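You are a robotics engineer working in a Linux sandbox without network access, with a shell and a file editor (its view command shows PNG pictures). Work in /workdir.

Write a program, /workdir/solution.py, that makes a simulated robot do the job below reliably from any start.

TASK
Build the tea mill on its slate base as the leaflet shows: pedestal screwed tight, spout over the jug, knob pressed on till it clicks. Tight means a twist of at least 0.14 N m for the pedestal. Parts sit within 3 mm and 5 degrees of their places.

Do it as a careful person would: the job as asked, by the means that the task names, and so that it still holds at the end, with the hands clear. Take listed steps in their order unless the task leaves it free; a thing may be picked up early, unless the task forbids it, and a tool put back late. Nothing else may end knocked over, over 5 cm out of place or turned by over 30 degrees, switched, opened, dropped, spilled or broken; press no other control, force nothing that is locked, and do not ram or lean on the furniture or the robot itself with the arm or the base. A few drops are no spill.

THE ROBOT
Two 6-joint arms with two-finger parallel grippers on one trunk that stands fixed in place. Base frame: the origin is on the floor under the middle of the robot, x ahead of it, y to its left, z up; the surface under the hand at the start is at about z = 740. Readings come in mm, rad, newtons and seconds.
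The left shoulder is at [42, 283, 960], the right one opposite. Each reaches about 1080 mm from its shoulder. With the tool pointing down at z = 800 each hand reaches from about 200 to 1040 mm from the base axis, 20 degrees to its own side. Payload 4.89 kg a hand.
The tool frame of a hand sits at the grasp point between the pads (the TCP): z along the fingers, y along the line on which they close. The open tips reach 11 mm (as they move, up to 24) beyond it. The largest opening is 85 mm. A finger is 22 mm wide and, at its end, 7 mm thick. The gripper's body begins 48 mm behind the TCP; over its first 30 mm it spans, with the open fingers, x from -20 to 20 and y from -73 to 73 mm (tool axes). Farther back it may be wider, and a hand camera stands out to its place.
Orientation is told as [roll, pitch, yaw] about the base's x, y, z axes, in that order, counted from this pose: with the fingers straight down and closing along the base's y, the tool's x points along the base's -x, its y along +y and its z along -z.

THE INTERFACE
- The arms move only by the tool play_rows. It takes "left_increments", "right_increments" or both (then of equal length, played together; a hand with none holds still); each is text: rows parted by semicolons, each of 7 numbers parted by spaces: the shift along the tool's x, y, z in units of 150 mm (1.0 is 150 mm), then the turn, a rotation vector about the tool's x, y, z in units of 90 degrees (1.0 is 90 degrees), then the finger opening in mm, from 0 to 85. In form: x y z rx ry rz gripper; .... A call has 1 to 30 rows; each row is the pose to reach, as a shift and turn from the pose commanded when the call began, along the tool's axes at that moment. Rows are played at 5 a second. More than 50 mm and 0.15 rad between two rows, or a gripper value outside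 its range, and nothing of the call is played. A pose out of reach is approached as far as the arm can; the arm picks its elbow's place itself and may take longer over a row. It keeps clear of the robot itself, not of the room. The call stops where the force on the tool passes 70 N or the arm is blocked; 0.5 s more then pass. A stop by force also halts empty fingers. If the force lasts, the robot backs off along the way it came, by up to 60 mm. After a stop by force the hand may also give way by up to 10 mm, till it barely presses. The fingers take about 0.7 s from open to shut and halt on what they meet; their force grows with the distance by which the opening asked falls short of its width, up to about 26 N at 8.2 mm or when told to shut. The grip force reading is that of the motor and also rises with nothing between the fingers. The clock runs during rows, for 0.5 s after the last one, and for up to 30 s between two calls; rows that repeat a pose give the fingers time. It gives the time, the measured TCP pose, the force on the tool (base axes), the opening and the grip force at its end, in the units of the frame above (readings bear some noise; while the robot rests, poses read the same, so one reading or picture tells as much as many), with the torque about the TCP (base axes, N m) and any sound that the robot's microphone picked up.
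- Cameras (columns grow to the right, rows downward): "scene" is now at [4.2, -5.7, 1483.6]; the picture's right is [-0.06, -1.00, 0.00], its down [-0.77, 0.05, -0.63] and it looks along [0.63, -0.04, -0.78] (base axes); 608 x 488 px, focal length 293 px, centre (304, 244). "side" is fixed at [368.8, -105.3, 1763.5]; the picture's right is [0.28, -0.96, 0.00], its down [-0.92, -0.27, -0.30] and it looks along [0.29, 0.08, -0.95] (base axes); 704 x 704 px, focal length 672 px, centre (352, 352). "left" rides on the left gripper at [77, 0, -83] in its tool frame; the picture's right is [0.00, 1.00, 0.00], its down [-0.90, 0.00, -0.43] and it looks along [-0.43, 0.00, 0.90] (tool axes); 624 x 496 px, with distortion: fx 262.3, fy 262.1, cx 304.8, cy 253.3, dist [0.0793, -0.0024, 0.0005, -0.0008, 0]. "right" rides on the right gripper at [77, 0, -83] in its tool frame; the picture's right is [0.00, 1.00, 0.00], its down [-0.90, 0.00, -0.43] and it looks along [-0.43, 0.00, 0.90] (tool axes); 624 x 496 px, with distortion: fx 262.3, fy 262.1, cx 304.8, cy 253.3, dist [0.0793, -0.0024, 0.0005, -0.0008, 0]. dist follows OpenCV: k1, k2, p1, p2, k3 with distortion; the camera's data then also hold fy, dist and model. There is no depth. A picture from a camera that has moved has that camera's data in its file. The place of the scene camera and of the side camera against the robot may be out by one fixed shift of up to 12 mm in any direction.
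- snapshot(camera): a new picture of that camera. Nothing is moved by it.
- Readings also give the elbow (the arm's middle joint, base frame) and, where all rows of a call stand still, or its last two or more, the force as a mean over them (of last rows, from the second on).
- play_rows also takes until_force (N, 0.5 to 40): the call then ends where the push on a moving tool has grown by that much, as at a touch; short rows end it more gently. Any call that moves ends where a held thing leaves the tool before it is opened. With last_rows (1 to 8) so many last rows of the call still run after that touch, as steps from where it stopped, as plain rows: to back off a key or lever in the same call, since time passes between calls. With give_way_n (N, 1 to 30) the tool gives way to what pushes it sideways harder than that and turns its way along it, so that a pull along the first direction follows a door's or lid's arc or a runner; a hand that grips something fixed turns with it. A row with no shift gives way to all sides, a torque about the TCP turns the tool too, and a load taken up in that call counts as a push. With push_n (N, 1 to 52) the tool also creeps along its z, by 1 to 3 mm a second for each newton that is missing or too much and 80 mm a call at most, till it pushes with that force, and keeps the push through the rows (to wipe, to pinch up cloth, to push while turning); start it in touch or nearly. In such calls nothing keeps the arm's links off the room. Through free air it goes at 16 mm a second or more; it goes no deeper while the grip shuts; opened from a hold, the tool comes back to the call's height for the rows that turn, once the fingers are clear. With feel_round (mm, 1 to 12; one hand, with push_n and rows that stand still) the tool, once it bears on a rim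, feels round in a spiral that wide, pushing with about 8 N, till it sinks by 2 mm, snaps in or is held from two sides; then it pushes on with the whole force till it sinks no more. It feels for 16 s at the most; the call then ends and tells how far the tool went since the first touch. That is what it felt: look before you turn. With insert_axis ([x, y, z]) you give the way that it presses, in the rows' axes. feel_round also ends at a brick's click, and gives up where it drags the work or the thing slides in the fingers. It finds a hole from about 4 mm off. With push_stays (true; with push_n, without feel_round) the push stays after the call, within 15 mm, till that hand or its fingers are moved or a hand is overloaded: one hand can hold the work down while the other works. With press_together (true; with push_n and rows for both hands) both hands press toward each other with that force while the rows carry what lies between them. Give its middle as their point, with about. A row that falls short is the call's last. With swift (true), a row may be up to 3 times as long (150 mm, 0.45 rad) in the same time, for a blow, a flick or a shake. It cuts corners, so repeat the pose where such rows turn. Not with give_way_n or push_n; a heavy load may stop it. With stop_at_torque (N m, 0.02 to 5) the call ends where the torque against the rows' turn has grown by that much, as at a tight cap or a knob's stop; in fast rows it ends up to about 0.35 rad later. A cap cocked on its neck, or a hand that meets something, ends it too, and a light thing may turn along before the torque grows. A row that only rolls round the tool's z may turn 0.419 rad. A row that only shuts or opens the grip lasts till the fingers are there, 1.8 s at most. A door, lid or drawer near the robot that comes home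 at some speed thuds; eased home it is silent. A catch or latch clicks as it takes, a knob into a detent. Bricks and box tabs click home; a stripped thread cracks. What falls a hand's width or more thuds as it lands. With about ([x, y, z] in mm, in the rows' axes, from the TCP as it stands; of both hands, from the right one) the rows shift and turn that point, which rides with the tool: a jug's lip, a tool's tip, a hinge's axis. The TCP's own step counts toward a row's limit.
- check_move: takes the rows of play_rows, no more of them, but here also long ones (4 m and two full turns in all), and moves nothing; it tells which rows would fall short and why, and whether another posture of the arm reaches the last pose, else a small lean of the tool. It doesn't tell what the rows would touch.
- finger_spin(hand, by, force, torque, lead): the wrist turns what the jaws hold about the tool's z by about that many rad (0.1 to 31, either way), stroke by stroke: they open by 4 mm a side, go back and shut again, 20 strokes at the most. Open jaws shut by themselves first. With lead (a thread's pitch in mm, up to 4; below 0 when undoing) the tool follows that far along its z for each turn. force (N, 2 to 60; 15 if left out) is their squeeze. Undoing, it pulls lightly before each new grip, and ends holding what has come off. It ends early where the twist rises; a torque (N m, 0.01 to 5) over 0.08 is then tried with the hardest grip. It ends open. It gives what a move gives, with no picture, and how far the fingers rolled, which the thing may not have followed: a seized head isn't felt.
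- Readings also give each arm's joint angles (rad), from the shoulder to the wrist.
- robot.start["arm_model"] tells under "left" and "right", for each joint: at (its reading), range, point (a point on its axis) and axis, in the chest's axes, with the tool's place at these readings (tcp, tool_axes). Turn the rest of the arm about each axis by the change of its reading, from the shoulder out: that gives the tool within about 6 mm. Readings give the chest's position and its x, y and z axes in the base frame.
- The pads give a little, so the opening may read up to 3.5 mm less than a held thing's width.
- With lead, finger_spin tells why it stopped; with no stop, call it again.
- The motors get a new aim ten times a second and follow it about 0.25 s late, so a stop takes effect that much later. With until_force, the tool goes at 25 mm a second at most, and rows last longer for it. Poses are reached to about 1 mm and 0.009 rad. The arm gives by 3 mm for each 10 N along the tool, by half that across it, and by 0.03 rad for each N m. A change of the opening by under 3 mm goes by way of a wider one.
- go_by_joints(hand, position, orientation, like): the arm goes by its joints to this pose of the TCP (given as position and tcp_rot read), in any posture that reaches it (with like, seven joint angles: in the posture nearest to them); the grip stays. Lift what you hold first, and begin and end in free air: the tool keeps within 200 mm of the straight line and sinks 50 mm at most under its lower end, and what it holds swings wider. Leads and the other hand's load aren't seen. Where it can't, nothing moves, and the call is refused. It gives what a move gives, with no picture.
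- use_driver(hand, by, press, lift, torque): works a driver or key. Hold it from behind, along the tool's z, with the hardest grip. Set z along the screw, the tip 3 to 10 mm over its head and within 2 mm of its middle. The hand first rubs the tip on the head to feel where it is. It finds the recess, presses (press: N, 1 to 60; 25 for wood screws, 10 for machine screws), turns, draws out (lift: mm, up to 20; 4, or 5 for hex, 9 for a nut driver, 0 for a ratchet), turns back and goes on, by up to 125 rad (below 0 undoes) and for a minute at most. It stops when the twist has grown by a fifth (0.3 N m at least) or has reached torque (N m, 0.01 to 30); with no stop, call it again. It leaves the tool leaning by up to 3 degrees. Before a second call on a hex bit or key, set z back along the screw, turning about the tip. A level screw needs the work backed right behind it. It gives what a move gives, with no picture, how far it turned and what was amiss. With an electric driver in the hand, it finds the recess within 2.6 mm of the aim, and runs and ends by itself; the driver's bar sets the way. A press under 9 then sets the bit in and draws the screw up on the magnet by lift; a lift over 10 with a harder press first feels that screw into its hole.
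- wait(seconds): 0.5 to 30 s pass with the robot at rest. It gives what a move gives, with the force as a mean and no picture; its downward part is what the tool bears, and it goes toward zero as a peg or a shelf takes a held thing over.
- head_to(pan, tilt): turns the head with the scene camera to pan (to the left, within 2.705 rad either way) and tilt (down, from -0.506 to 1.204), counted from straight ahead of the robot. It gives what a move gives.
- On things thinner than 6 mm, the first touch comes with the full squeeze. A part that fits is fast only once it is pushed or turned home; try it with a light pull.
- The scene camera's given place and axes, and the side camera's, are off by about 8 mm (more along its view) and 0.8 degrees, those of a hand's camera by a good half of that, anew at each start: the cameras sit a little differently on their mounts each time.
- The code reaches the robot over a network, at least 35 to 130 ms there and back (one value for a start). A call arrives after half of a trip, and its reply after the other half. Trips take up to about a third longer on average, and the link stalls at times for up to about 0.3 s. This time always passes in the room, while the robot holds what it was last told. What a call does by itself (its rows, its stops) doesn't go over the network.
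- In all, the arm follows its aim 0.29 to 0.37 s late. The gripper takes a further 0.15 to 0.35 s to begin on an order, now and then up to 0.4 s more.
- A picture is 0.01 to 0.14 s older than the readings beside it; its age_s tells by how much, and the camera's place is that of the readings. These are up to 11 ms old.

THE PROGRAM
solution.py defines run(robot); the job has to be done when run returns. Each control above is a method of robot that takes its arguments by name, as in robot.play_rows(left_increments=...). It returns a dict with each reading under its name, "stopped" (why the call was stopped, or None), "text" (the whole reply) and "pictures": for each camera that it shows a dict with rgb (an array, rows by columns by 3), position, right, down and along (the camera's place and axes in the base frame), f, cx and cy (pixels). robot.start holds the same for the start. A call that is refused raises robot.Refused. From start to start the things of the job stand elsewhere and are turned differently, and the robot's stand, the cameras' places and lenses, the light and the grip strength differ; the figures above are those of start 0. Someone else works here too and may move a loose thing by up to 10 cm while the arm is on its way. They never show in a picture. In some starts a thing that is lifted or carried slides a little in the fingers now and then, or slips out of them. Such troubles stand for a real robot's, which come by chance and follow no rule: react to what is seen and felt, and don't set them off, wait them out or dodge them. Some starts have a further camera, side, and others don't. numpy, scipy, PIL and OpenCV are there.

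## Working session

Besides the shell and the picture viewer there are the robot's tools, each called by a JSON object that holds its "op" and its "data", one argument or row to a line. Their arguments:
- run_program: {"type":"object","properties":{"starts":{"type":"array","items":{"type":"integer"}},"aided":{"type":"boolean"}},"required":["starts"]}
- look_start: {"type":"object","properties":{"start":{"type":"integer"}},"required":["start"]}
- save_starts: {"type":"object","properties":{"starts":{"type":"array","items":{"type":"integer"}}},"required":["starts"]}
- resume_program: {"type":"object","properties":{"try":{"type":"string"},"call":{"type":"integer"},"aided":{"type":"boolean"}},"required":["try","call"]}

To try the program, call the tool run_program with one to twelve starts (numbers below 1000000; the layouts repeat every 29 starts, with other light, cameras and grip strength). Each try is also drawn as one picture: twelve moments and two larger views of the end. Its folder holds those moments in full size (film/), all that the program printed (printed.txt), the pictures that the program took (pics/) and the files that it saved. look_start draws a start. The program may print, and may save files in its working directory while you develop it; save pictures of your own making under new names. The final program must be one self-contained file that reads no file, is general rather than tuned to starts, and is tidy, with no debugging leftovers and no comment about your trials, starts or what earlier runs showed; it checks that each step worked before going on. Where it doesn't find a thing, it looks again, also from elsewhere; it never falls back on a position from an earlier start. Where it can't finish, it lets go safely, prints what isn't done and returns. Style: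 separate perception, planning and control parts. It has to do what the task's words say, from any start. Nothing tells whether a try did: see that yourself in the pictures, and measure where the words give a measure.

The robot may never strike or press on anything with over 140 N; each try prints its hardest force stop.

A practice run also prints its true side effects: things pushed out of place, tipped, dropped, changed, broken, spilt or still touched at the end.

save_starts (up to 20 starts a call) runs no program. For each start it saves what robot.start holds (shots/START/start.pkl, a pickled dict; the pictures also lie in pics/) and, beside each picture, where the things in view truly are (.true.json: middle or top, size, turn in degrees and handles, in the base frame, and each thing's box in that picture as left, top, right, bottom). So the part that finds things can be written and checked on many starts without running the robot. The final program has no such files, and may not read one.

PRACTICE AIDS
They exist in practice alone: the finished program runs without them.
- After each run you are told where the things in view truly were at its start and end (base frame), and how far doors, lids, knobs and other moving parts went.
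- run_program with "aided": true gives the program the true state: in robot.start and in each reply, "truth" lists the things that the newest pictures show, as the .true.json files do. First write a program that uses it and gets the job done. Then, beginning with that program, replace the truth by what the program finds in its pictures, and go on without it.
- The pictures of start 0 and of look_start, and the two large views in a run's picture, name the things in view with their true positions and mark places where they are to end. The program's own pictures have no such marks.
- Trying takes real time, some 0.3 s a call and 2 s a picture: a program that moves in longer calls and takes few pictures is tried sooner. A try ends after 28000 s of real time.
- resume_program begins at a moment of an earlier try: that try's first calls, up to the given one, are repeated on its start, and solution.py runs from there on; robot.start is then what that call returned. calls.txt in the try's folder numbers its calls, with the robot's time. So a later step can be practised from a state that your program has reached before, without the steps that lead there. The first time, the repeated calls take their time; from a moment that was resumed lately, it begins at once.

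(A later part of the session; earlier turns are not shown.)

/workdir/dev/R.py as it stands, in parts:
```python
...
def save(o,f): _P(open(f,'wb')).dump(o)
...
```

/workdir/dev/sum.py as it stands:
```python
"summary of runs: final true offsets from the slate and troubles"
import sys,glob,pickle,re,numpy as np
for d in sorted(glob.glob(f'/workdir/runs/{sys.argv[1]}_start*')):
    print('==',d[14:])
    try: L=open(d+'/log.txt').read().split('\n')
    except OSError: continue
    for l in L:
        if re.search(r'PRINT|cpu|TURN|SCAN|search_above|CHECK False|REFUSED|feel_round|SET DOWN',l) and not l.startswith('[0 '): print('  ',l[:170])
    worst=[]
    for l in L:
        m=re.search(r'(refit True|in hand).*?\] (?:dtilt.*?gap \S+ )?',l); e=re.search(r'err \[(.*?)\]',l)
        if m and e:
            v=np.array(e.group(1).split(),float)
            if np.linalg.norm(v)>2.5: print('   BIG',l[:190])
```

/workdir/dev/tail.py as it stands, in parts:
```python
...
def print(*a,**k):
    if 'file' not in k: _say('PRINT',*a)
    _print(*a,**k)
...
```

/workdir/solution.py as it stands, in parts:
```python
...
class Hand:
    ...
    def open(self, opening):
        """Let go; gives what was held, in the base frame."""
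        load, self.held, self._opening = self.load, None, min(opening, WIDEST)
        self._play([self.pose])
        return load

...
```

{"op": "run_program", "data": {
  "starts": [9129,10145,11161,12177,13193,14209,15225,16241]
}}

```text
start 9129: the program ran to its end; ended at 1019 s after 393 calls; force stops 0; side effects: none; picture: runs/022_start9129/film.png
truly, at the start (base frame, mm): slate base middle [616.0, 17.0, 756.0], turned 0.0 degrees; spout dish middle [538.0, -229.0, 758.0], turned -153.0 degrees; blue seal ring middle [482.0, 431.0, 744.0], turned 81.0 degrees; valve core middle [592.0, 273.0, 761.0], turned -40.0 degrees; brewing pot middle [716.0, 405.0, 769.0], turned 15.0 degrees; steel strainer middle [427.0, 299.0, 755.0], turned 58.0 degrees; brewing pot lid middle [764.0, 277.0, 759.0], turned -90.0 degrees; serving jug middle [868.0, -356.0, 768.0], turned -163.0 degrees; sipping cup middle [705.0, -96.0, 761.0], turned 175.0 degrees; sipping cup middle [663.0, -384.0, 758.0], turned 114.0 degrees; pedestal middle [856.0, 298.0, 772.0], turned -80.0 degrees; wooden knob middle [793.0, -236.0, 758.0], turned 107.0 degrees; mill parts board middle [680.0, 270.0, 750.0], turned -90.0 degrees; mill ware board middle [680.0, -230.0, 744.0], turned -90.0 degrees; tea mill leaflet middle [947.0, -59.0, 873.0], turned -84.0 degrees
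truly, at the end (base frame, mm): slate base middle [615.0, 17.0, 756.0], turned 0.0 degrees; spout dish middle [552.0, 30.0, 832.0], turned 0.0 degrees; blue seal ring middle [541.0, 30.0, 833.0], turned 35.0 degrees; valve core middle [541.0, 30.0, 849.0], turned -70.0 degrees; brewing pot middle [541.0, 31.0, 866.0], turned -15.0 degrees; steel strainer middle [541.0, 30.0, 889.0], turned 28.0 degrees; brewing pot lid middle [541.0, 29.0, 909.0], turned -120.0 degrees; serving jug middle [619.0, 28.0, 784.0], turned -104.0 degrees; sipping cup middle [703.0, -20.0, 774.0], turned 122.0 degrees; sipping cup middle [704.0, 54.0, 774.0], turned 158.0 degrees; pedestal middle [541.0, 29.0, 792.0], turned -104.0 degrees; wooden knob middle [541.0, 29.0, 922.0], turned 137.0 degrees
pedestal: it isn't where it was
The tea mill is built.

start 10145: the program ran to its end; ended at 905 s after 356 calls; force stops 0; side effects: none; picture: runs/022_start10145/film.png
truly, at the start (base frame, mm): slate base middle [535.0, 20.0, 756.0], turned -90.0 degrees; spout dish middle [531.0, -272.0, 763.0], turned 102.0 degrees; blue seal ring middle [659.0, 243.0, 752.0], turned 75.0 degrees; valve core middle [632.0, 373.0, 753.0], turned -165.0 degrees; brewing pot middle [435.0, 288.0, 773.0], turned 81.0 degrees; steel strainer middle [706.0, -36.0, 755.0], turned 160.0 degrees; brewing pot lid middle [404.0, 196.0, 751.0], turned 101.0 degrees; serving jug middle [373.0, 41.0, 768.0], turned 62.0 degrees; sipping cup middle [637.0, -218.0, 766.0], turned -156.0 degrees; sipping cup middle [657.0, -325.0, 766.0], turned 39.0 degrees; pedestal middle [650.0, 157.0, 776.0], turned -175.0 degrees; wooden knob middle [685.0, 103.0, 750.0], turned -27.0 degrees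; mill ware board middle [586.0, -238.0, 744.0], turned -90.0 degrees; mill parts board middle [580.0, 270.0, 750.0], turned -90.0 degrees; tea mill leaflet middle [864.0, 97.0, 873.0], turned -88.0 degrees
truly, at the end (base frame, mm): slate base middle [494.0, 4.0, 756.0], turned -89.0 degrees; spout dish middle [505.0, 69.0, 832.0], turned -88.0 degrees; blue seal ring middle [504.0, 80.0, 833.0], turned 61.0 degrees; valve core middle [504.0, 80.0, 849.0], turned 169.0 degrees; brewing pot middle [505.0, 80.0, 866.0], turned 49.0 degrees; steel strainer middle [505.0, 78.0, 889.0], turned 161.0 degrees; brewing pot lid middle [504.0, 79.0, 909.0], turned 86.0 degrees; serving jug middle [506.0, 1.0, 784.0], turned 107.0 degrees; sipping cup middle [533.0, -83.0, 774.0], turned -155.0 degrees; sipping cup middle [460.0, -84.0, 774.0], turned 69.0 degrees; pedestal middle [505.0, 80.0, 792.0], turned -168.0 degrees; wooden knob middle [504.0, 79.0, 922.0], turned -41.0 degrees
The tea mill is built.

start 11161: the program ran to its end; ended at 940 s after 351 calls; force stops 0; side effects: none; picture: runs/022_start11161/film.png
truly, at the start (base frame, mm): slate base middle [482.0, -42.0, 756.0], turned 157.0 degrees; spout dish middle [425.0, -254.0, 755.0], turned -90.0 degrees; blue seal ring middle [611.0, 214.0, 752.0], turned -10.0 degrees; valve core middle [692.0, 59.0, 753.0], turned 164.0 degrees; brewing pot middle [353.0, 172.0, 769.0], turned 116.0 degrees; steel strainer middle [717.0, -62.0, 755.0], turned -8.0 degrees; brewing pot lid middle [760.0, 310.0, 756.0], turned -116.0 degrees; serving jug middle [752.0, -419.0, 768.0], turned -136.0 degrees; sipping cup middle [667.0, -246.0, 766.0], turned -5.0 degrees; sipping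 cup middle [664.0, -325.0, 766.0], turned 135.0 degrees; pedestal middle [452.0, 145.0, 772.0], turned -49.0 degrees; wooden knob middle [578.0, -453.0, 750.0], turned 121.0 degrees; mill ware board middle [630.0, -280.0, 744.0], turned -90.0 degrees; mill parts board middle [630.0, 220.0, 750.0], turned -90.0 degrees
truly, at the end (base frame, mm): slate base middle [482.0, -42.0, 756.0], turned 156.0 degrees; spout dish middle [535.0, -78.0, 832.0], turned 157.0 degrees; blue seal ring middle [545.0, -83.0, 833.0], turned -41.0 degrees; valve core middle [545.0, -82.0, 849.0], turned 149.0 degrees; brewing pot middle [546.0, -82.0, 866.0], turned 101.0 degrees; steel strainer middle [546.0, -83.0, 889.0], turned -8.0 degrees; brewing pot lid middle [545.0, -83.0, 909.0], turned -147.0 degrees; serving jug middle [476.0, -52.0, 784.0], turned -91.0 degrees; sipping cup middle [415.0, 26.0, 774.0], turned 55.0 degrees; sipping cup middle [386.0, -41.0, 774.0], turned -136.0 degrees; pedestal middle [546.0, -83.0, 792.0], turned -59.0 degrees; wooden knob middle [545.0, -83.0, 922.0], turned 166.0 degrees
The tea mill is built.

start 12177: the program ran to its end; ended at 965 s after 386 calls; force stops 0; side effects: none; picture: runs/022_start12177/film.png
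truly, at the start (base frame, mm): slate base middle [372.0, 20.0, 756.0], turned -10.0 degrees; spout dish middle [446.0, -303.0, 763.0], turned -125.0 degrees; blue seal ring middle [531.0, 340.0, 752.0], turned 157.0 degrees; valve core middle [561.0, 278.0, 761.0], turned -12.0 degrees; brewing pot middle [701.0, 424.0, 769.0], turned 45.0 degrees; steel strainer middle [665.0, 301.0, 763.0], turned -126.0 degrees; brewing pot lid middle [632.0, 90.0, 751.0], turned -179.0 degrees; serving jug middle [718.0, -404.0, 768.0], turned -159.0 degrees; sipping cup middle [637.0, -26.0, 758.0], turned 120.0 degrees; sipping cup middle [607.0, -286.0, 766.0], turned 74.0 degrees; pedestal middle [449.0, 204.0, 777.0], turned -50.0 degrees; wooden knob middle [773.0, -223.0, 750.0], turned -91.0 degrees; mill parts board middle [571.0, 297.0, 750.0], turned -83.0 degrees; mill ware board middle [510.0, -268.0, 744.0], turned -107.0 degrees; tea mill leaflet middle [824.0, 102.0, 873.0], turned -91.0 degrees
truly, at the end (base frame, mm): slate base middle [372.0, 20.0, 756.0], turned -11.0 degrees; spout dish middle [312.0, 43.0, 832.0], turned -11.0 degrees; blue seal ring middle [300.0, 44.0, 833.0], turned 82.0 degrees; valve core middle [301.0, 46.0, 849.0], turned -57.0 degrees; brewing pot middle [301.0, 45.0, 866.0], turned 19.0 degrees; steel strainer middle [301.0, 45.0, 889.0], turned -172.0 degrees; brewing pot lid middle [301.0, 46.0, 909.0], turned 166.0 degrees; serving jug middle [378.0, 33.0, 784.0], turned -99.0 degrees; sipping cup middle [465.0, 41.0, 774.0], turned 105.0 degrees; sipping cup middle [452.0, -31.0, 774.0], turned 100.0 degrees; pedestal middle [301.0, 46.0, 792.0], turned -73.0 degrees; wooden knob middle [301.0, 46.0, 922.0], turned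 -91.0 degrees
The tea mill is built.

start 13193: the program ran to its end; ended at 1022 s after 431 calls; force stops 0; side effects: none; picture: runs/022_start13193/film.png
truly, at the start (base frame, mm): slate base middle [522.0, 23.0, 756.0], turned 178.0 degrees; spout dish middle [580.0, -285.0, 763.0], turned -2.0 degrees; blue seal ring middle [731.0, 139.0, 752.0], turned 0.0 degrees; valve core middle [817.0, 218.0, 753.0], turned -8.0 degrees; brewing pot middle [411.0, 194.0, 769.0], turned -151.0 degrees; steel strainer middle [540.0, 375.0, 755.0], turned -105.0 degrees; brewing pot lid middle [875.0, 301.0, 751.0], turned 161.0 degrees; serving jug middle [677.0, -206.0, 776.0], turned -87.0 degrees; sipping cup middle [656.0, -119.0, 758.0], turned -51.0 degrees; sipping cup middle [604.0, -411.0, 762.0], turned -179.0 degrees; pedestal middle [505.0, -145.0, 772.0], turned -101.0 degrees; wooden knob middle [744.0, -428.0, 750.0], turned -103.0 degrees; mill ware board middle [680.0, -280.0, 744.0], turned -90.0 degrees; mill parts board middle [680.0, 220.0, 750.0], turned -90.0 degrees; tea mill leaflet middle [937.0, -36.0, 873.0], turned -87.0 degrees
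truly, at the end (base frame, mm): slate base middle [522.0, 23.0, 756.0], turned 178.0 degrees; spout dish middle [586.0, 9.0, 832.0], turned 178.0 degrees; blue seal ring middle [596.0, 8.0, 833.0], turned -15.0 degrees; valve core middle [597.0, 9.0, 849.0], turned -23.0 degrees; brewing pot middle [597.0, 9.0, 866.0], turned -167.0 degrees; steel strainer middle [596.0, 10.0, 889.0], turned -134.0 degrees; brewing pot lid middle [595.0, 10.0, 909.0], turned 131.0 degrees; serving jug middle [518.0, 10.0, 784.0], turned -57.0 degrees; sipping cup middle [434.0, -11.0, 774.0], turned -66.0 degrees; sipping cup middle [435.0, 62.0, 774.0], turned 178.0 degrees; pedestal middle [596.0, 8.0, 792.0], turned -80.0 degrees; wooden knob middle [595.0, 10.0, 922.0], turned -57.0 degrees
jug: it isn't where it was
The tea mill is built.

start 14209: the program ran to its end; ended at 951 s after 357 calls; force stops 0; side effects: none; picture: runs/022_start14209/film.png
truly, at the start (base frame, mm): slate base middle [569.0, -31.0, 756.0], turned -89.0 degrees; spout dish middle [445.0, -356.0, 755.0], turned 59.0 degrees; blue seal ring middle [595.0, 303.0, 752.0], turned 45.0 degrees; valve core middle [717.0, -38.0, 753.0], turned -53.0 degrees; brewing pot middle [413.0, 146.0, 769.0], turned 37.0 degrees; steel strainer middle [757.0, 44.0, 755.0], turned -113.0 degrees; brewing pot lid middle [736.0, 246.0, 759.0], turned -163.0 degrees; serving jug middle [647.0, -385.0, 776.0], turned 51.0 degrees; sipping cup middle [591.0, -273.0, 766.0], turned -121.0 degrees; sipping cup middle [787.0, -268.0, 758.0], turned -179.0 degrees; pedestal middle [753.0, -128.0, 772.0], turned 69.0 degrees; wooden knob middle [389.0, -139.0, 750.0], turned 73.0 degrees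; mill parts board middle [627.0, 222.0, 750.0], turned -96.0 degrees; mill ware board middle [620.0, -311.0, 744.0], turned -91.0 degrees; tea mill leaflet middle [922.0, -13.0, 873.0], turned -90.0 degrees
truly, at the end (base frame, mm): slate base middle [569.0, -31.0, 756.0], turned -89.0 degrees; spout dish middle [580.0, 33.0, 832.0], turned -88.0 degrees; blue seal ring middle [579.0, 44.0, 833.0], turned 15.0 degrees; valve core middle [579.0, 44.0, 849.0], turned -53.0 degrees; brewing pot middle [579.0, 43.0, 866.0], turned 37.0 degrees; steel strainer middle [579.0, 43.0, 889.0], turned -113.0 degrees; brewing pot lid middle [580.0, 44.0, 909.0], turned -178.0 degrees; serving jug middle [581.0, -33.0, 784.0], turned 111.0 degrees; sipping cup middle [607.0, -118.0, 774.0], turned -106.0 degrees; sipping cup middle [534.0, -120.0, 774.0], turned -161.0 degrees; pedestal middle [580.0, 44.0, 792.0], turned 107.0 degrees; wooden knob middle [580.0, 44.0, 922.0], turned 88.0 degrees
cup 2: it isn't where it was
The tea mill is built.

start 15225: the program ran to its end; ended at 949 s after 367 calls; force stops 0; side effects: none; picture: runs/022_start15225/film.png
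truly, at the start (base frame, mm): slate base middle [585.0, -30.0, 756.0], turned -90.0 degrees; spout dish middle [534.0, -283.0, 763.0], turned -4.0 degrees; blue seal ring middle [789.0, 223.0, 744.0], turned 165.0 degrees; valve core middle [694.0, -16.0, 753.0], turned 131.0 degrees; brewing pot middle [676.0, 245.0, 777.0], turned 140.0 degrees; steel strainer middle [671.0, 338.0, 763.0], turned -105.0 degrees; brewing pot lid middle [788.0, 314.0, 751.0], turned -179.0 degrees; serving jug middle [525.0, -409.0, 768.0], turned 1.0 degrees; sipping cup middle [697.0, -246.0, 766.0], turned 170.0 degrees; sipping cup middle [808.0, -328.0, 758.0], turned -99.0 degrees; pedestal middle [437.0, -74.0, 772.0], turned 149.0 degrees; wooden knob middle [723.0, -110.0, 750.0], turned 10.0 degrees; mill parts board middle [585.0, 272.0, 750.0], turned -95.0 degrees; mill ware board middle [620.0, -291.0, 744.0], turned -98.0 degrees; tea mill leaflet middle [890.0, -62.0, 873.0], turned -89.0 degrees
truly, at the end (base frame, mm): slate base middle [585.0, -30.0, 756.0], turned -90.0 degrees; spout dish middle [597.0, 34.0, 832.0], turned -90.0 degrees; blue seal ring middle [597.0, 45.0, 833.0], turned 149.0 degrees; valve core middle [597.0, 45.0, 849.0], turned 131.0 degrees; brewing pot middle [596.0, 45.0, 866.0], turned 125.0 degrees; steel strainer middle [596.0, 44.0, 889.0], turned -134.0 degrees; brewing pot lid middle [596.0, 44.0, 909.0], turned 151.0 degrees; serving jug middle [597.0, -33.0, 784.0], turned 16.0 degrees; sipping cup middle [548.0, -118.0, 774.0], turned 166.0 degrees; sipping cup middle [621.0, -117.0, 774.0], turned -84.0 degrees; pedestal middle [597.0, 45.0, 792.0], turned 156.0 degrees; wooden knob middle [596.0, 44.0, 922.0], turned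 24.0 degrees
The tea mill is built.

start 16241: the program ran to its end; ended at 995 s after 374 calls; force stops 0; side effects: none; picture: runs/022_start16241/film.png
truly, at the start (base frame, mm): slate base middle [535.0, -180.0, 756.0], turned -90.0 degrees; spout dish middle [752.0, -549.0, 755.0], turned -150.0 degrees; blue seal ring middle [361.0, 10.0, 744.0], turned -11.0 degrees; valve core middle [675.0, -88.0, 753.0], turned 84.0 degrees; brewing pot middle [792.0, 185.0, 769.0], turned 89.0 degrees; steel strainer middle [364.0, -199.0, 755.0], turned -50.0 degrees; brewing pot lid middle [553.0, 218.0, 751.0], turned 171.0 degrees; serving jug middle [348.0, -305.0, 768.0], turned 150.0 degrees; sipping cup middle [520.0, -403.0, 766.0], turned 103.0 degrees; sipping cup middle [678.0, -209.0, 758.0], turned -92.0 degrees; pedestal middle [470.0, 134.0, 780.0], turned 90.0 degrees; wooden knob middle [608.0, -561.0, 750.0], turned -105.0 degrees; mill ware board middle [580.0, -430.0, 744.0], turned -90.0 degrees; mill parts board middle [584.0, 65.0, 750.0], turned -90.0 degrees; tea mill leaflet middle [828.0, -83.0, 873.0], turned -90.0 degrees
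truly, at the end (base frame, mm): slate base middle [535.0, -180.0, 756.0], turned -90.0 degrees; spout dish middle [547.0, -115.0, 832.0], turned -90.0 degrees; blue seal ring middle [547.0, -104.0, 833.0], turned -27.0 degrees; valve core middle [546.0, -104.0, 849.0], turned 86.0 degrees; brewing pot middle [547.0, -103.0, 866.0], turned 59.0 degrees; steel strainer middle [548.0, -104.0, 889.0], turned -50.0 degrees; brewing pot lid middle [548.0, -106.0, 909.0], turned 141.0 degrees; serving jug middle [548.0, -184.0, 784.0], turned 166.0 degrees; sipping cup middle [571.0, -268.0, 774.0], turned 179.0 degrees; sipping cup middle [498.0, -267.0, 774.0], turned -47.0 degrees; pedestal middle [547.0, -105.0, 792.0], turned 82.0 degrees; wooden knob middle [548.0, -106.0, 922.0], turned -60.0 degrees
seal ring: it isn't where it was
The tea mill is built.
```

```bash
cd /workdir && python3 dev/measure.py <<'E'
9129: 615 17 0; 552 30 832 0; 541 30 833; 541 30 849; 541 31 866; 541 30 889; 541 29 909; 619 28 784; 703 -20 774; 704 54 774; 541 29 792; 541 29 922
10145: 494 4 -89; 505 69 832 -88; 504 80 833; 504 80 849; 505 80 866; 505 78 889; 504 79 909; 506 1 784; 533 -83 774; 460 -84 774; 505 80 792; 504 79 922
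11161: 482 -42 156; 535 -78 832 157; 545 -83 833; 545 -82 849; 546 -82 866; 546 -83 889; 545 -83 909; 476 -52 784; 415 26 774; 386 -41 774; 546 -83 792; 545 -83 922
12177: 372 20 -11; 312 43 832 -11; 300 44 833; 301 46 849; 301 45 866; 301 45 889; 301 46 909; 378 33 784; 465 41 774; 452 -31 774; 301 46 792; 301 46 922
13193: 522 23 178; 586 9 832 178; 596 8 833; 597 9 849; 597 9 866; 596 10 889; 595 10 909; 518 10 784; 434 -11 774; 435 62 774; 596 8 792; 595 10 922
14209: 569 -31 -89; 580 33 832 -88; 579 44 833; 579 44 849; 579 43 866; 579 43 889; 580 44 909; 581 -33 784; 607 -118 774; 534 -120 774; 580 44 792; 580 44 922
15225: 585 -30 -90; 597 34 832 -90; 597 45 833; 597 45 849; 596 45 866; 596 44 889; 596 44 909; 597 -33 784; 548 -118 774; 621 -117 774; 597 45 792; 596 44 922
16241: 535 -180 -90; 547 -115 832 -90; 547 -104 833; 546 -104 849; 547 -103 866; 548 -104 889; 548 -106 909; 548 -184 784; 571 -268 774; 498 -267 774; 547 -105 792; 548 -106 922
E
python3 - <<'E'
from PIL import Image
import glob
fs = sorted(glob.glob('/workdir/runs/022_*/film.png'))
W = Image.new('RGB', (1280*2, 400*4))
for i,f in enumerate(fs):
    im = Image.open(f); w,h = im.size
    W.paste(im.crop((0,h-400,w,h)), (1280*(i%2), 400*(i//2)))
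W.save('/workdir/tmp/ends_022.png'); print(fs)
E
for d in runs/022_*; do echo $d $(grep -c finger_spin $d/calls.txt) "|" $(cat $d/printed.txt | tr '\n' ';'); done; md5sum solution.py runs/022_start9129/solution.py
```

```text
9129 worst pot 2.2 mm; spout off 0.0 deg
10145 worst cupR 1.6 mm; spout off 1.0 deg
11161 worst cupR 2.3 mm; spout off 1.0 deg
12177 worst cupR 2.2 mm; spout off 0.0 deg
13193 worst lid 2.2 mm; spout off 0.0 deg
14209 worst pot 1.4 mm; spout off 1.0 deg
15225 worst strainer 1.4 mm; spout off 0.0 deg
16241 worst pot 2.0 mm; spout off 0.0 deg
['/workdir/runs/022_start10145/film.png', '/workdir/runs/022_start11161/film.png', '/workdir/runs/022_start12177/film.png', '/workdir/runs/022_start13193/film.png', '/workdir/runs/022_start14209/film.png', '/workdir/runs/022_start15225/film.png', '/workdir/runs/022_start16241/film.png', '/workdir/runs/022_start9129/film.png']
runs/022_start10145 3 | The tea mill is built.;
runs/022_start11161 3 | The tea mill is built.;
runs/022_start12177 3 | The tea mill is built.;
runs/022_start13193 3 | jug: it isn't where it was;The tea mill is built.;
runs/022_start14209 3 | cup 2: it isn't where it was;The tea mill is built.;
runs/022_start15225 3 | The tea mill is built.;
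runs/022_start16241 3 | seal ring: it isn't where it was;The tea mill is built.;
runs/022_start9129 3 | pedestal: it isn't where it was;The tea mill is built.;
df8622aadfc1809eef343788e7e42b4d  solution.py
df8622aadfc1809eef343788e7e42b4d  runs/022_start9129/solution.py
```

View /workdir/tmp/ends_022.png

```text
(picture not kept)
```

View /workdir/runs/022_start10145/film.png

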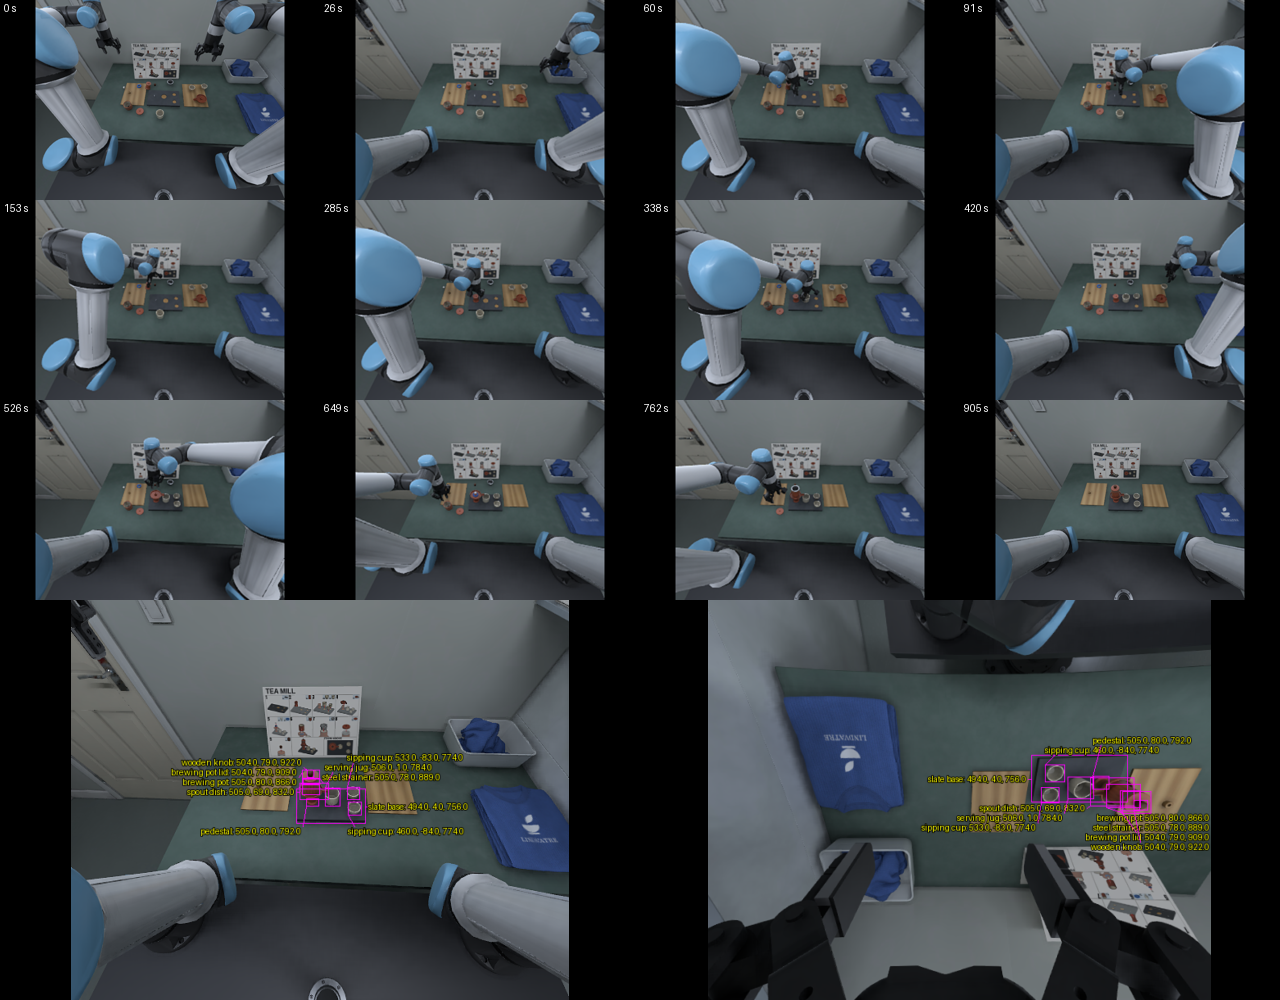

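{"op": "run_program", "data": {
  "starts": [17257,18273,19289,20305,21321,22337,23353]
}}

```text
start 17257: the program ran to its end; ended at 1094 s after 403 calls; force stops 0; side effects: none; picture: runs/023_start17257/film.png
truly, at the start (base frame, mm): slate base middle [598.0, 92.0, 756.0], turned -179.0 degrees; spout dish middle [504.0, -167.0, 762.0], turned -78.0 degrees; blue seal ring middle [380.0, 388.0, 744.0], turned -7.0 degrees; valve core middle [784.0, 385.0, 753.0], turned -78.0 degrees; brewing pot middle [630.0, 270.0, 777.0], turned -90.0 degrees; steel strainer middle [710.0, 270.0, 763.0], turned -90.0 degrees; brewing pot lid middle [633.0, 430.0, 756.0], turned 21.0 degrees; serving jug middle [816.0, -269.0, 768.0], turned -61.0 degrees; sipping cup middle [728.0, -231.0, 766.0], turned 86.0 degrees; sipping cup middle [604.0, -344.0, 758.0], turned 30.0 degrees; pedestal middle [491.0, 285.0, 776.0], turned 59.0 degrees; wooden knob middle [504.0, -53.0, 750.0], turned -131.0 degrees; mill parts board middle [630.0, 320.0, 750.0], turned -90.0 degrees; mill ware board middle [630.0, -180.0, 744.0], turned -90.0 degrees; tea mill leaflet middle [892.0, 79.0, 873.0], turned -83.0 degrees
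truly, at the end (base frame, mm): slate base middle [598.0, 92.0, 756.0], turned -179.0 degrees; spout dish middle [661.0, 82.0, 832.0], turned -179.0 degrees; blue seal ring middle [672.0, 81.0, 833.0], turned -44.0 degrees; valve core middle [672.0, 81.0, 849.0], turned -108.0 degrees; brewing pot middle [671.0, 82.0, 866.0], turned -105.0 degrees; steel strainer middle [671.0, 82.0, 889.0], turned -107.0 degrees; brewing pot lid middle [672.0, 82.0, 909.0], turned -24.0 degrees; serving jug middle [595.0, 80.0, 784.0], turned 96.0 degrees; sipping cup middle [509.0, 126.0, 774.0], turned 132.0 degrees; sipping cup middle [511.0, 54.0, 774.0], turned 45.0 degrees; pedestal middle [673.0, 82.0, 792.0], turned 49.0 degrees; wooden knob middle [672.0, 82.0, 922.0], turned -132.0 degrees
jug: it slipped out of the fingers
jug: it isn't where it was
The tea mill is built.

start 18273: the program ran to its end; ended at 1224 s after 460 calls; force stops 0; side effects: none; picture: runs/023_start18273/film.png
truly, at the start (base frame, mm): slate base middle [535.0, -80.0, 756.0], turned -90.0 degrees; spout dish middle [329.0, -328.0, 755.0], turned -58.0 degrees; blue seal ring middle [694.0, 199.0, 752.0], turned 79.0 degrees; valve core middle [422.0, -33.0, 753.0], turned 72.0 degrees; brewing pot middle [345.0, 195.0, 769.0], turned -109.0 degrees; steel strainer middle [595.0, 134.0, 763.0], turned 3.0 degrees; brewing pot lid middle [553.0, 284.0, 755.0], turned 6.0 degrees; serving jug middle [662.0, -197.0, 768.0], turned -89.0 degrees; sipping cup middle [736.0, -396.0, 758.0], turned 101.0 degrees; sipping cup middle [606.0, -287.0, 766.0], turned -176.0 degrees; pedestal middle [518.0, 193.0, 780.0], turned 64.0 degrees; wooden knob middle [360.0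, -181.0, 750.0], turned 76.0 degrees; mill parts board middle [580.0, 170.0, 750.0], turned -90.0 degrees; mill ware board middle [541.0, -344.0, 744.0], turned -89.0 degrees; tea mill leaflet middle [861.0, -37.0, 873.0], turned -89.0 degrees
truly, at the end (base frame, mm): slate base middle [535.0, -80.0, 756.0], turned -90.0 degrees; spout dish middle [547.0, -16.0, 832.0], turned -90.0 degrees; blue seal ring middle [547.0, -6.0, 833.0], turned 43.0 degrees; valve core middle [548.0, -5.0, 849.0], turned 90.0 degrees; brewing pot middle [547.0, -4.0, 866.0], turned -140.0 degrees; steel strainer middle [548.0, -4.0, 889.0], turned -13.0 degrees; brewing pot lid middle [548.0, -4.0, 909.0], turned 20.0 degrees; serving jug middle [547.0, -83.0, 784.0], turned -104.0 degrees; sipping cup middle [573.0, -167.0, 774.0], turned 146.0 degrees; sipping cup middle [498.0, -167.0, 774.0], turned -161.0 degrees; pedestal middle [547.0, -5.0, 792.0], turned 55.0 degrees; wooden knob middle [548.0, -4.0, 922.0], turned 91.0 degrees
pot: it isn't where it was
lid: it slipped out of the fingers
The tea mill is built.

start 19289: the program ran to its end; ended at 1009 s after 373 calls; force stops 0; side effects: none; picture: runs/023_start19289/film.png
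truly, at the start (base frame, mm): slate base middle [601.0, -24.0, 756.0], turned 1.0 degrees; spout dish middle [415.0, -197.0, 755.0], turned -167.0 degrees; blue seal ring middle [502.0, 304.0, 744.0], turned -143.0 degrees; valve core middle [646.0, 378.0, 753.0], turned 164.0 degrees; brewing pot middle [583.0, 104.0, 769.0], turned -103.0 degrees; steel strainer middle [775.0, 217.0, 763.0], turned 7.0 degrees; brewing pot lid middle [604.0, 320.0, 759.0], turned 80.0 degrees; serving jug middle [692.0, -279.0, 776.0], turned -141.0 degrees; sipping cup middle [648.0, -180.0, 766.0], turned 91.0 degrees; sipping cup middle [869.0, -226.0, 758.0], turned -94.0 degrees; pedestal middle [756.0, 114.0, 772.0], turned -135.0 degrees; wooden knob middle [845.0, -317.0, 750.0], turned 102.0 degrees; mill parts board middle [680.0, 270.0, 750.0], turned -90.0 degrees; mill ware board middle [658.0, -257.0, 744.0], turned -88.0 degrees
truly, at the end (base frame, mm): slate base middle [601.0, -24.0, 756.0], turned 1.0 degrees; spout dish middle [537.0, -13.0, 832.0], turned 0.0 degrees; blue seal ring middle [525.0, -13.0, 833.0], turned -173.0 degrees; valve core middle [526.0, -13.0, 849.0], turned 120.0 degrees; brewing pot middle [526.0, -14.0, 866.0], turned -119.0 degrees; steel strainer middle [526.0, -13.0, 889.0], turned -24.0 degrees; brewing pot lid middle [525.0, -13.0, 909.0], turned 50.0 degrees; serving jug middle [604.0, -12.0, 784.0], turned -111.0 degrees; sipping cup middle [688.0, -60.0, 774.0], turned 151.0 degrees; sipping cup middle [688.0, 14.0, 774.0], turned -20.0 degrees; pedestal middle [526.0, -13.0, 792.0], turned -144.0 degrees; wooden knob middle [525.0, -13.0, 922.0], turned 132.0 degrees
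The tea mill is built.

start 20305: the program ran to its end; ended at 978 s after 374 calls; force stops 0; side effects: none; picture: runs/023_start20305/film.png
truly, at the start (base frame, mm): slate base middle [585.0, 70.0, 756.0], turned -90.0 degrees; spout dish middle [497.0, -187.0, 761.0], turned 161.0 degrees; blue seal ring middle [432.0, 163.0, 744.0], turned 148.0 degrees; valve core middle [747.0, 351.0, 761.0], turned 164.0 degrees; brewing pot middle [515.0, 391.0, 777.0], turned -109.0 degrees; steel strainer middle [728.0, 110.0, 755.0], turned 2.0 degrees; brewing pot lid middle [821.0, 349.0, 751.0], turned 144.0 degrees; serving jug middle [813.0, -225.0, 768.0], turned -80.0 degrees; sipping cup middle [526.0, -343.0, 758.0], turned -153.0 degrees; sipping cup middle [662.0, -212.0, 766.0], turned 58.0 degrees; pedestal middle [711.0, 208.0, 772.0], turned -22.0 degrees; wooden knob middle [427.0, 54.0, 750.0], turned 34.0 degrees; mill parts board middle [630.0, 341.0, 750.0], turned -96.0 degrees; mill ware board middle [630.0, -180.0, 744.0], turned -90.0 degrees; tea mill leaflet middle [889.0, 49.0, 873.0], turned -93.0 degrees
truly, at the end (base frame, mm): slate base middle [585.0, 70.0, 756.0], turned -90.0 degrees; spout dish middle [597.0, 134.0, 832.0], turned -90.0 degrees; blue seal ring middle [598.0, 145.0, 833.0], turned 150.0 degrees; valve core middle [597.0, 146.0, 849.0], turned 150.0 degrees; brewing pot middle [597.0, 146.0, 866.0], turned -139.0 degrees; steel strainer middle [596.0, 145.0, 889.0], turned 2.0 degrees; brewing pot lid middle [596.0, 145.0, 909.0], turned 128.0 degrees; serving jug middle [597.0, 66.0, 784.0], turned -65.0 degrees; sipping cup middle [622.0, -18.0, 774.0], turned -169.0 degrees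; sipping cup middle [549.0, -17.0, 774.0], turned 67.0 degrees; pedestal middle [597.0, 145.0, 792.0], turned -31.0 degrees; wooden knob middle [596.0, 145.0, 922.0], turned 48.0 degrees
The tea mill is built.

start 21321: the program ran to its end; ended at 982 s after 375 calls; force stops 0; side effects: none; picture: runs/023_start21321/film.png
truly, at the start (base frame, mm): slate base middle [535.0, 70.0, 756.0], turned -90.0 degrees; spout dish middle [681.0, -297.0, 759.0], turned -173.0 degrees; blue seal ring middle [382.0, 259.0, 744.0], turned 126.0 degrees; valve core middle [410.0, 324.0, 753.0], turned 179.0 degrees; brewing pot middle [591.0, 446.0, 769.0], turned 94.0 degrees; steel strainer middle [779.0, 391.0, 755.0], turned -175.0 degrees; brewing pot lid middle [592.0, 289.0, 759.0], turned 139.0 degrees; serving jug middle [371.0, -117.0, 768.0], turned -148.0 degrees; sipping cup middle [551.0, -143.0, 766.0], turned -114.0 degrees; sipping cup middle [492.0, -346.0, 758.0], turned 155.0 degrees; pedestal middle [476.0, 306.0, 780.0], turned 162.0 degrees; wooden knob middle [431.0, 25.0, 750.0], turned 156.0 degrees; mill ware board middle [580.0, -180.0, 744.0], turned -90.0 degrees; mill parts board middle [580.0, 320.0, 750.0], turned -90.0 degrees; tea mill leaflet middle [872.0, 88.0, 873.0], turned -91.0 degrees
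truly, at the end (base frame, mm): slate base middle [535.0, 70.0, 756.0], turned -90.0 degrees; spout dish middle [547.0, 134.0, 832.0], turned -91.0 degrees; blue seal ring middle [548.0, 145.0, 833.0], turned 112.0 degrees; valve core middle [548.0, 146.0, 849.0], turned 163.0 degrees; brewing pot middle [547.0, 144.0, 866.0], turned 64.0 degrees; steel strainer middle [548.0, 145.0, 889.0], turned 155.0 degrees; brewing pot lid middle [548.0, 145.0, 909.0], turned 124.0 degrees; serving jug middle [547.0, 68.0, 784.0], turned -148.0 degrees; sipping cup middle [498.0, -16.0, 774.0], turned -114.0 degrees; sipping cup middle [571.0, -18.0, 774.0], turned 140.0 degrees; pedestal middle [547.0, 145.0, 792.0], turned 152.0 degrees; wooden knob middle [548.0, 145.0, 922.0], turned 171.0 degrees
The tea mill is built.

start 22337: the program ran to its end; ended at 1024 s after 395 calls; force stops 0; side effects: none; picture: runs/023_start22337/film.png
truly, at the start (base frame, mm): slate base middle [506.0, 96.0, 756.0], turned -168.0 degrees; spout dish middle [602.0, -96.0, 763.0], turned 168.0 degrees; blue seal ring middle [353.0, 404.0, 744.0], turned 16.0 degrees; valve core middle [411.0, 378.0, 753.0], turned 66.0 degrees; brewing pot middle [558.0, 329.0, 777.0], turned 103.0 degrees; steel strainer middle [647.0, 381.0, 763.0], turned -165.0 degrees; brewing pot lid middle [551.0, 448.0, 751.0], turned -51.0 degrees; serving jug middle [587.0, -305.0, 766.0], turned -179.0 degrees; sipping cup middle [721.0, -336.0, 758.0], turned -128.0 degrees; sipping cup middle [496.0, -143.0, 766.0], turned 15.0 degrees; pedestal middle [770.0, 386.0, 772.0], turned 121.0 degrees; wooden knob middle [336.0, -181.0, 750.0], turned 65.0 degrees; mill ware board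 middle [580.0, -151.0, 744.0], turned -85.0 degrees; mill parts board middle [580.0, 320.0, 750.0], turned -90.0 degrees; tea mill leaflet middle [860.0, 17.0, 873.0], turned -86.0 degrees
truly, at the end (base frame, mm): slate base middle [506.0, 96.0, 756.0], turned -168.0 degrees; spout dish middle [571.0, 98.0, 832.0], turned -167.0 degrees; blue seal ring middle [582.0, 101.0, 833.0], turned -15.0 degrees; valve core middle [581.0, 100.0, 849.0], turned 36.0 degrees; brewing pot middle [581.0, 101.0, 866.0], turned 76.0 degrees; steel strainer middle [581.0, 101.0, 889.0], turned 165.0 degrees; brewing pot lid middle [582.0, 100.0, 909.0], turned -96.0 degrees; serving jug middle [505.0, 84.0, 784.0], turned 90.0 degrees; sipping cup middle [427.0, 41.0, 774.0], turned -99.0 degrees; sipping cup middle [413.0, 114.0, 774.0], turned 75.0 degrees; pedestal middle [582.0, 100.0, 792.0], turned 97.0 degrees; wooden knob middle [582.0, 100.0, 922.0], turned 81.0 degrees
The tea mill is built.

start 23353: the program ran to its end; ended at 1028 s after 389 calls; force stops 0; side effects: none; picture: runs/023_start23353/film.png
truly, at the start (base frame, mm): slate base middle [585.0, -30.0, 756.0], turned -90.0 degrees; spout dish middle [541.0, -382.0, 763.0], turned -30.0 degrees; blue seal ring middle [415.0, 168.0, 744.0], turned 171.0 degrees; valve core middle [547.0, 180.0, 761.0], turned 30.0 degrees; brewing pot middle [702.0, 380.0, 769.0], turned -30.0 degrees; steel strainer middle [717.0, 255.0, 763.0], turned 104.0 degrees; brewing pot lid middle [821.0, 295.0, 751.0], turned -20.0 degrees; serving jug middle [754.0, -418.0, 768.0], turned 173.0 degrees; sipping cup middle [717.0, -46.0, 758.0], turned 112.0 degrees; sipping cup middle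 [560.0, -260.0, 766.0], turned -144.0 degrees; pedestal middle [735.0, 66.0, 772.0], turned -147.0 degrees; wooden knob middle [468.0, -42.0, 750.0], turned 141.0 degrees; mill parts board middle [630.0, 220.0, 750.0], turned -90.0 degrees; mill ware board middle [633.0, -295.0, 744.0], turned -85.0 degrees; tea mill leaflet middle [905.0, -47.0, 873.0], turned -97.0 degrees
truly, at the end (base frame, mm): slate base middle [585.0, -30.0, 756.0], turned -90.0 degrees; spout dish middle [597.0, 34.0, 832.0], turned -90.0 degrees; blue seal ring middle [598.0, 45.0, 833.0], turned 170.0 degrees; valve core middle [598.0, 44.0, 849.0], turned 15.0 degrees; brewing pot middle [597.0, 46.0, 866.0], turned -60.0 degrees; steel strainer middle [596.0, 45.0, 889.0], turned 90.0 degrees; brewing pot lid middle [596.0, 45.0, 909.0], turned -50.0 degrees; serving jug middle [597.0, -33.0, 784.0], turned -171.0 degrees; sipping cup middle [549.0, -117.0, 774.0], turned 111.0 degrees; sipping cup middle [622.0, -118.0, 774.0], turned -104.0 degrees; pedestal middle [597.0, 45.0, 792.0], turned -140.0 degrees; wooden knob middle [596.0, 45.0, 922.0], turned 141.0 degrees
cup 1: it isn't where it was
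The tea mill is built.
```

```bash
cd /workdir && for r in 017 018 019; do python3 dev/sum.py $r | grep -E "==|slipped"; done | tr '\n' ' ' | sed 's/==/\n/g' | cut -c1-260
```

```text
 017_start100 
 017_start105 
 017_start106    [94 244s] PRINT pedestal: it slipped out of the fingers    [263 728s] PRINT spout dish: it slipped out of the fingers 
 017_start108 
 017_start109 
 017_start95 
 017_start98 
 017_start99 
 018_start108 
 018_start110    [351 1000s] PRINT strainer: it slipped out of the fingers 
 018_start111 
 018_start112    [323 904s] PRINT strainer: it slipped out of the fingers 
 018_start113 
 018_start114 
 018_start115    [274 766s] PRINT strainer: it slipped out of the fingers 
 018_start116 
 019_start117 
 019_start118 
 019_start119 
 019_start120 
 019_start121    [90 344s] PRINT jug: it slipped out of the fingers    [337 905s] PRINT strainer: it slipped out of the fingers 
 019_start122 
 019_start123 
 019_start124    [303 815s] PRINT lid: it slipped out of the fingers 
```

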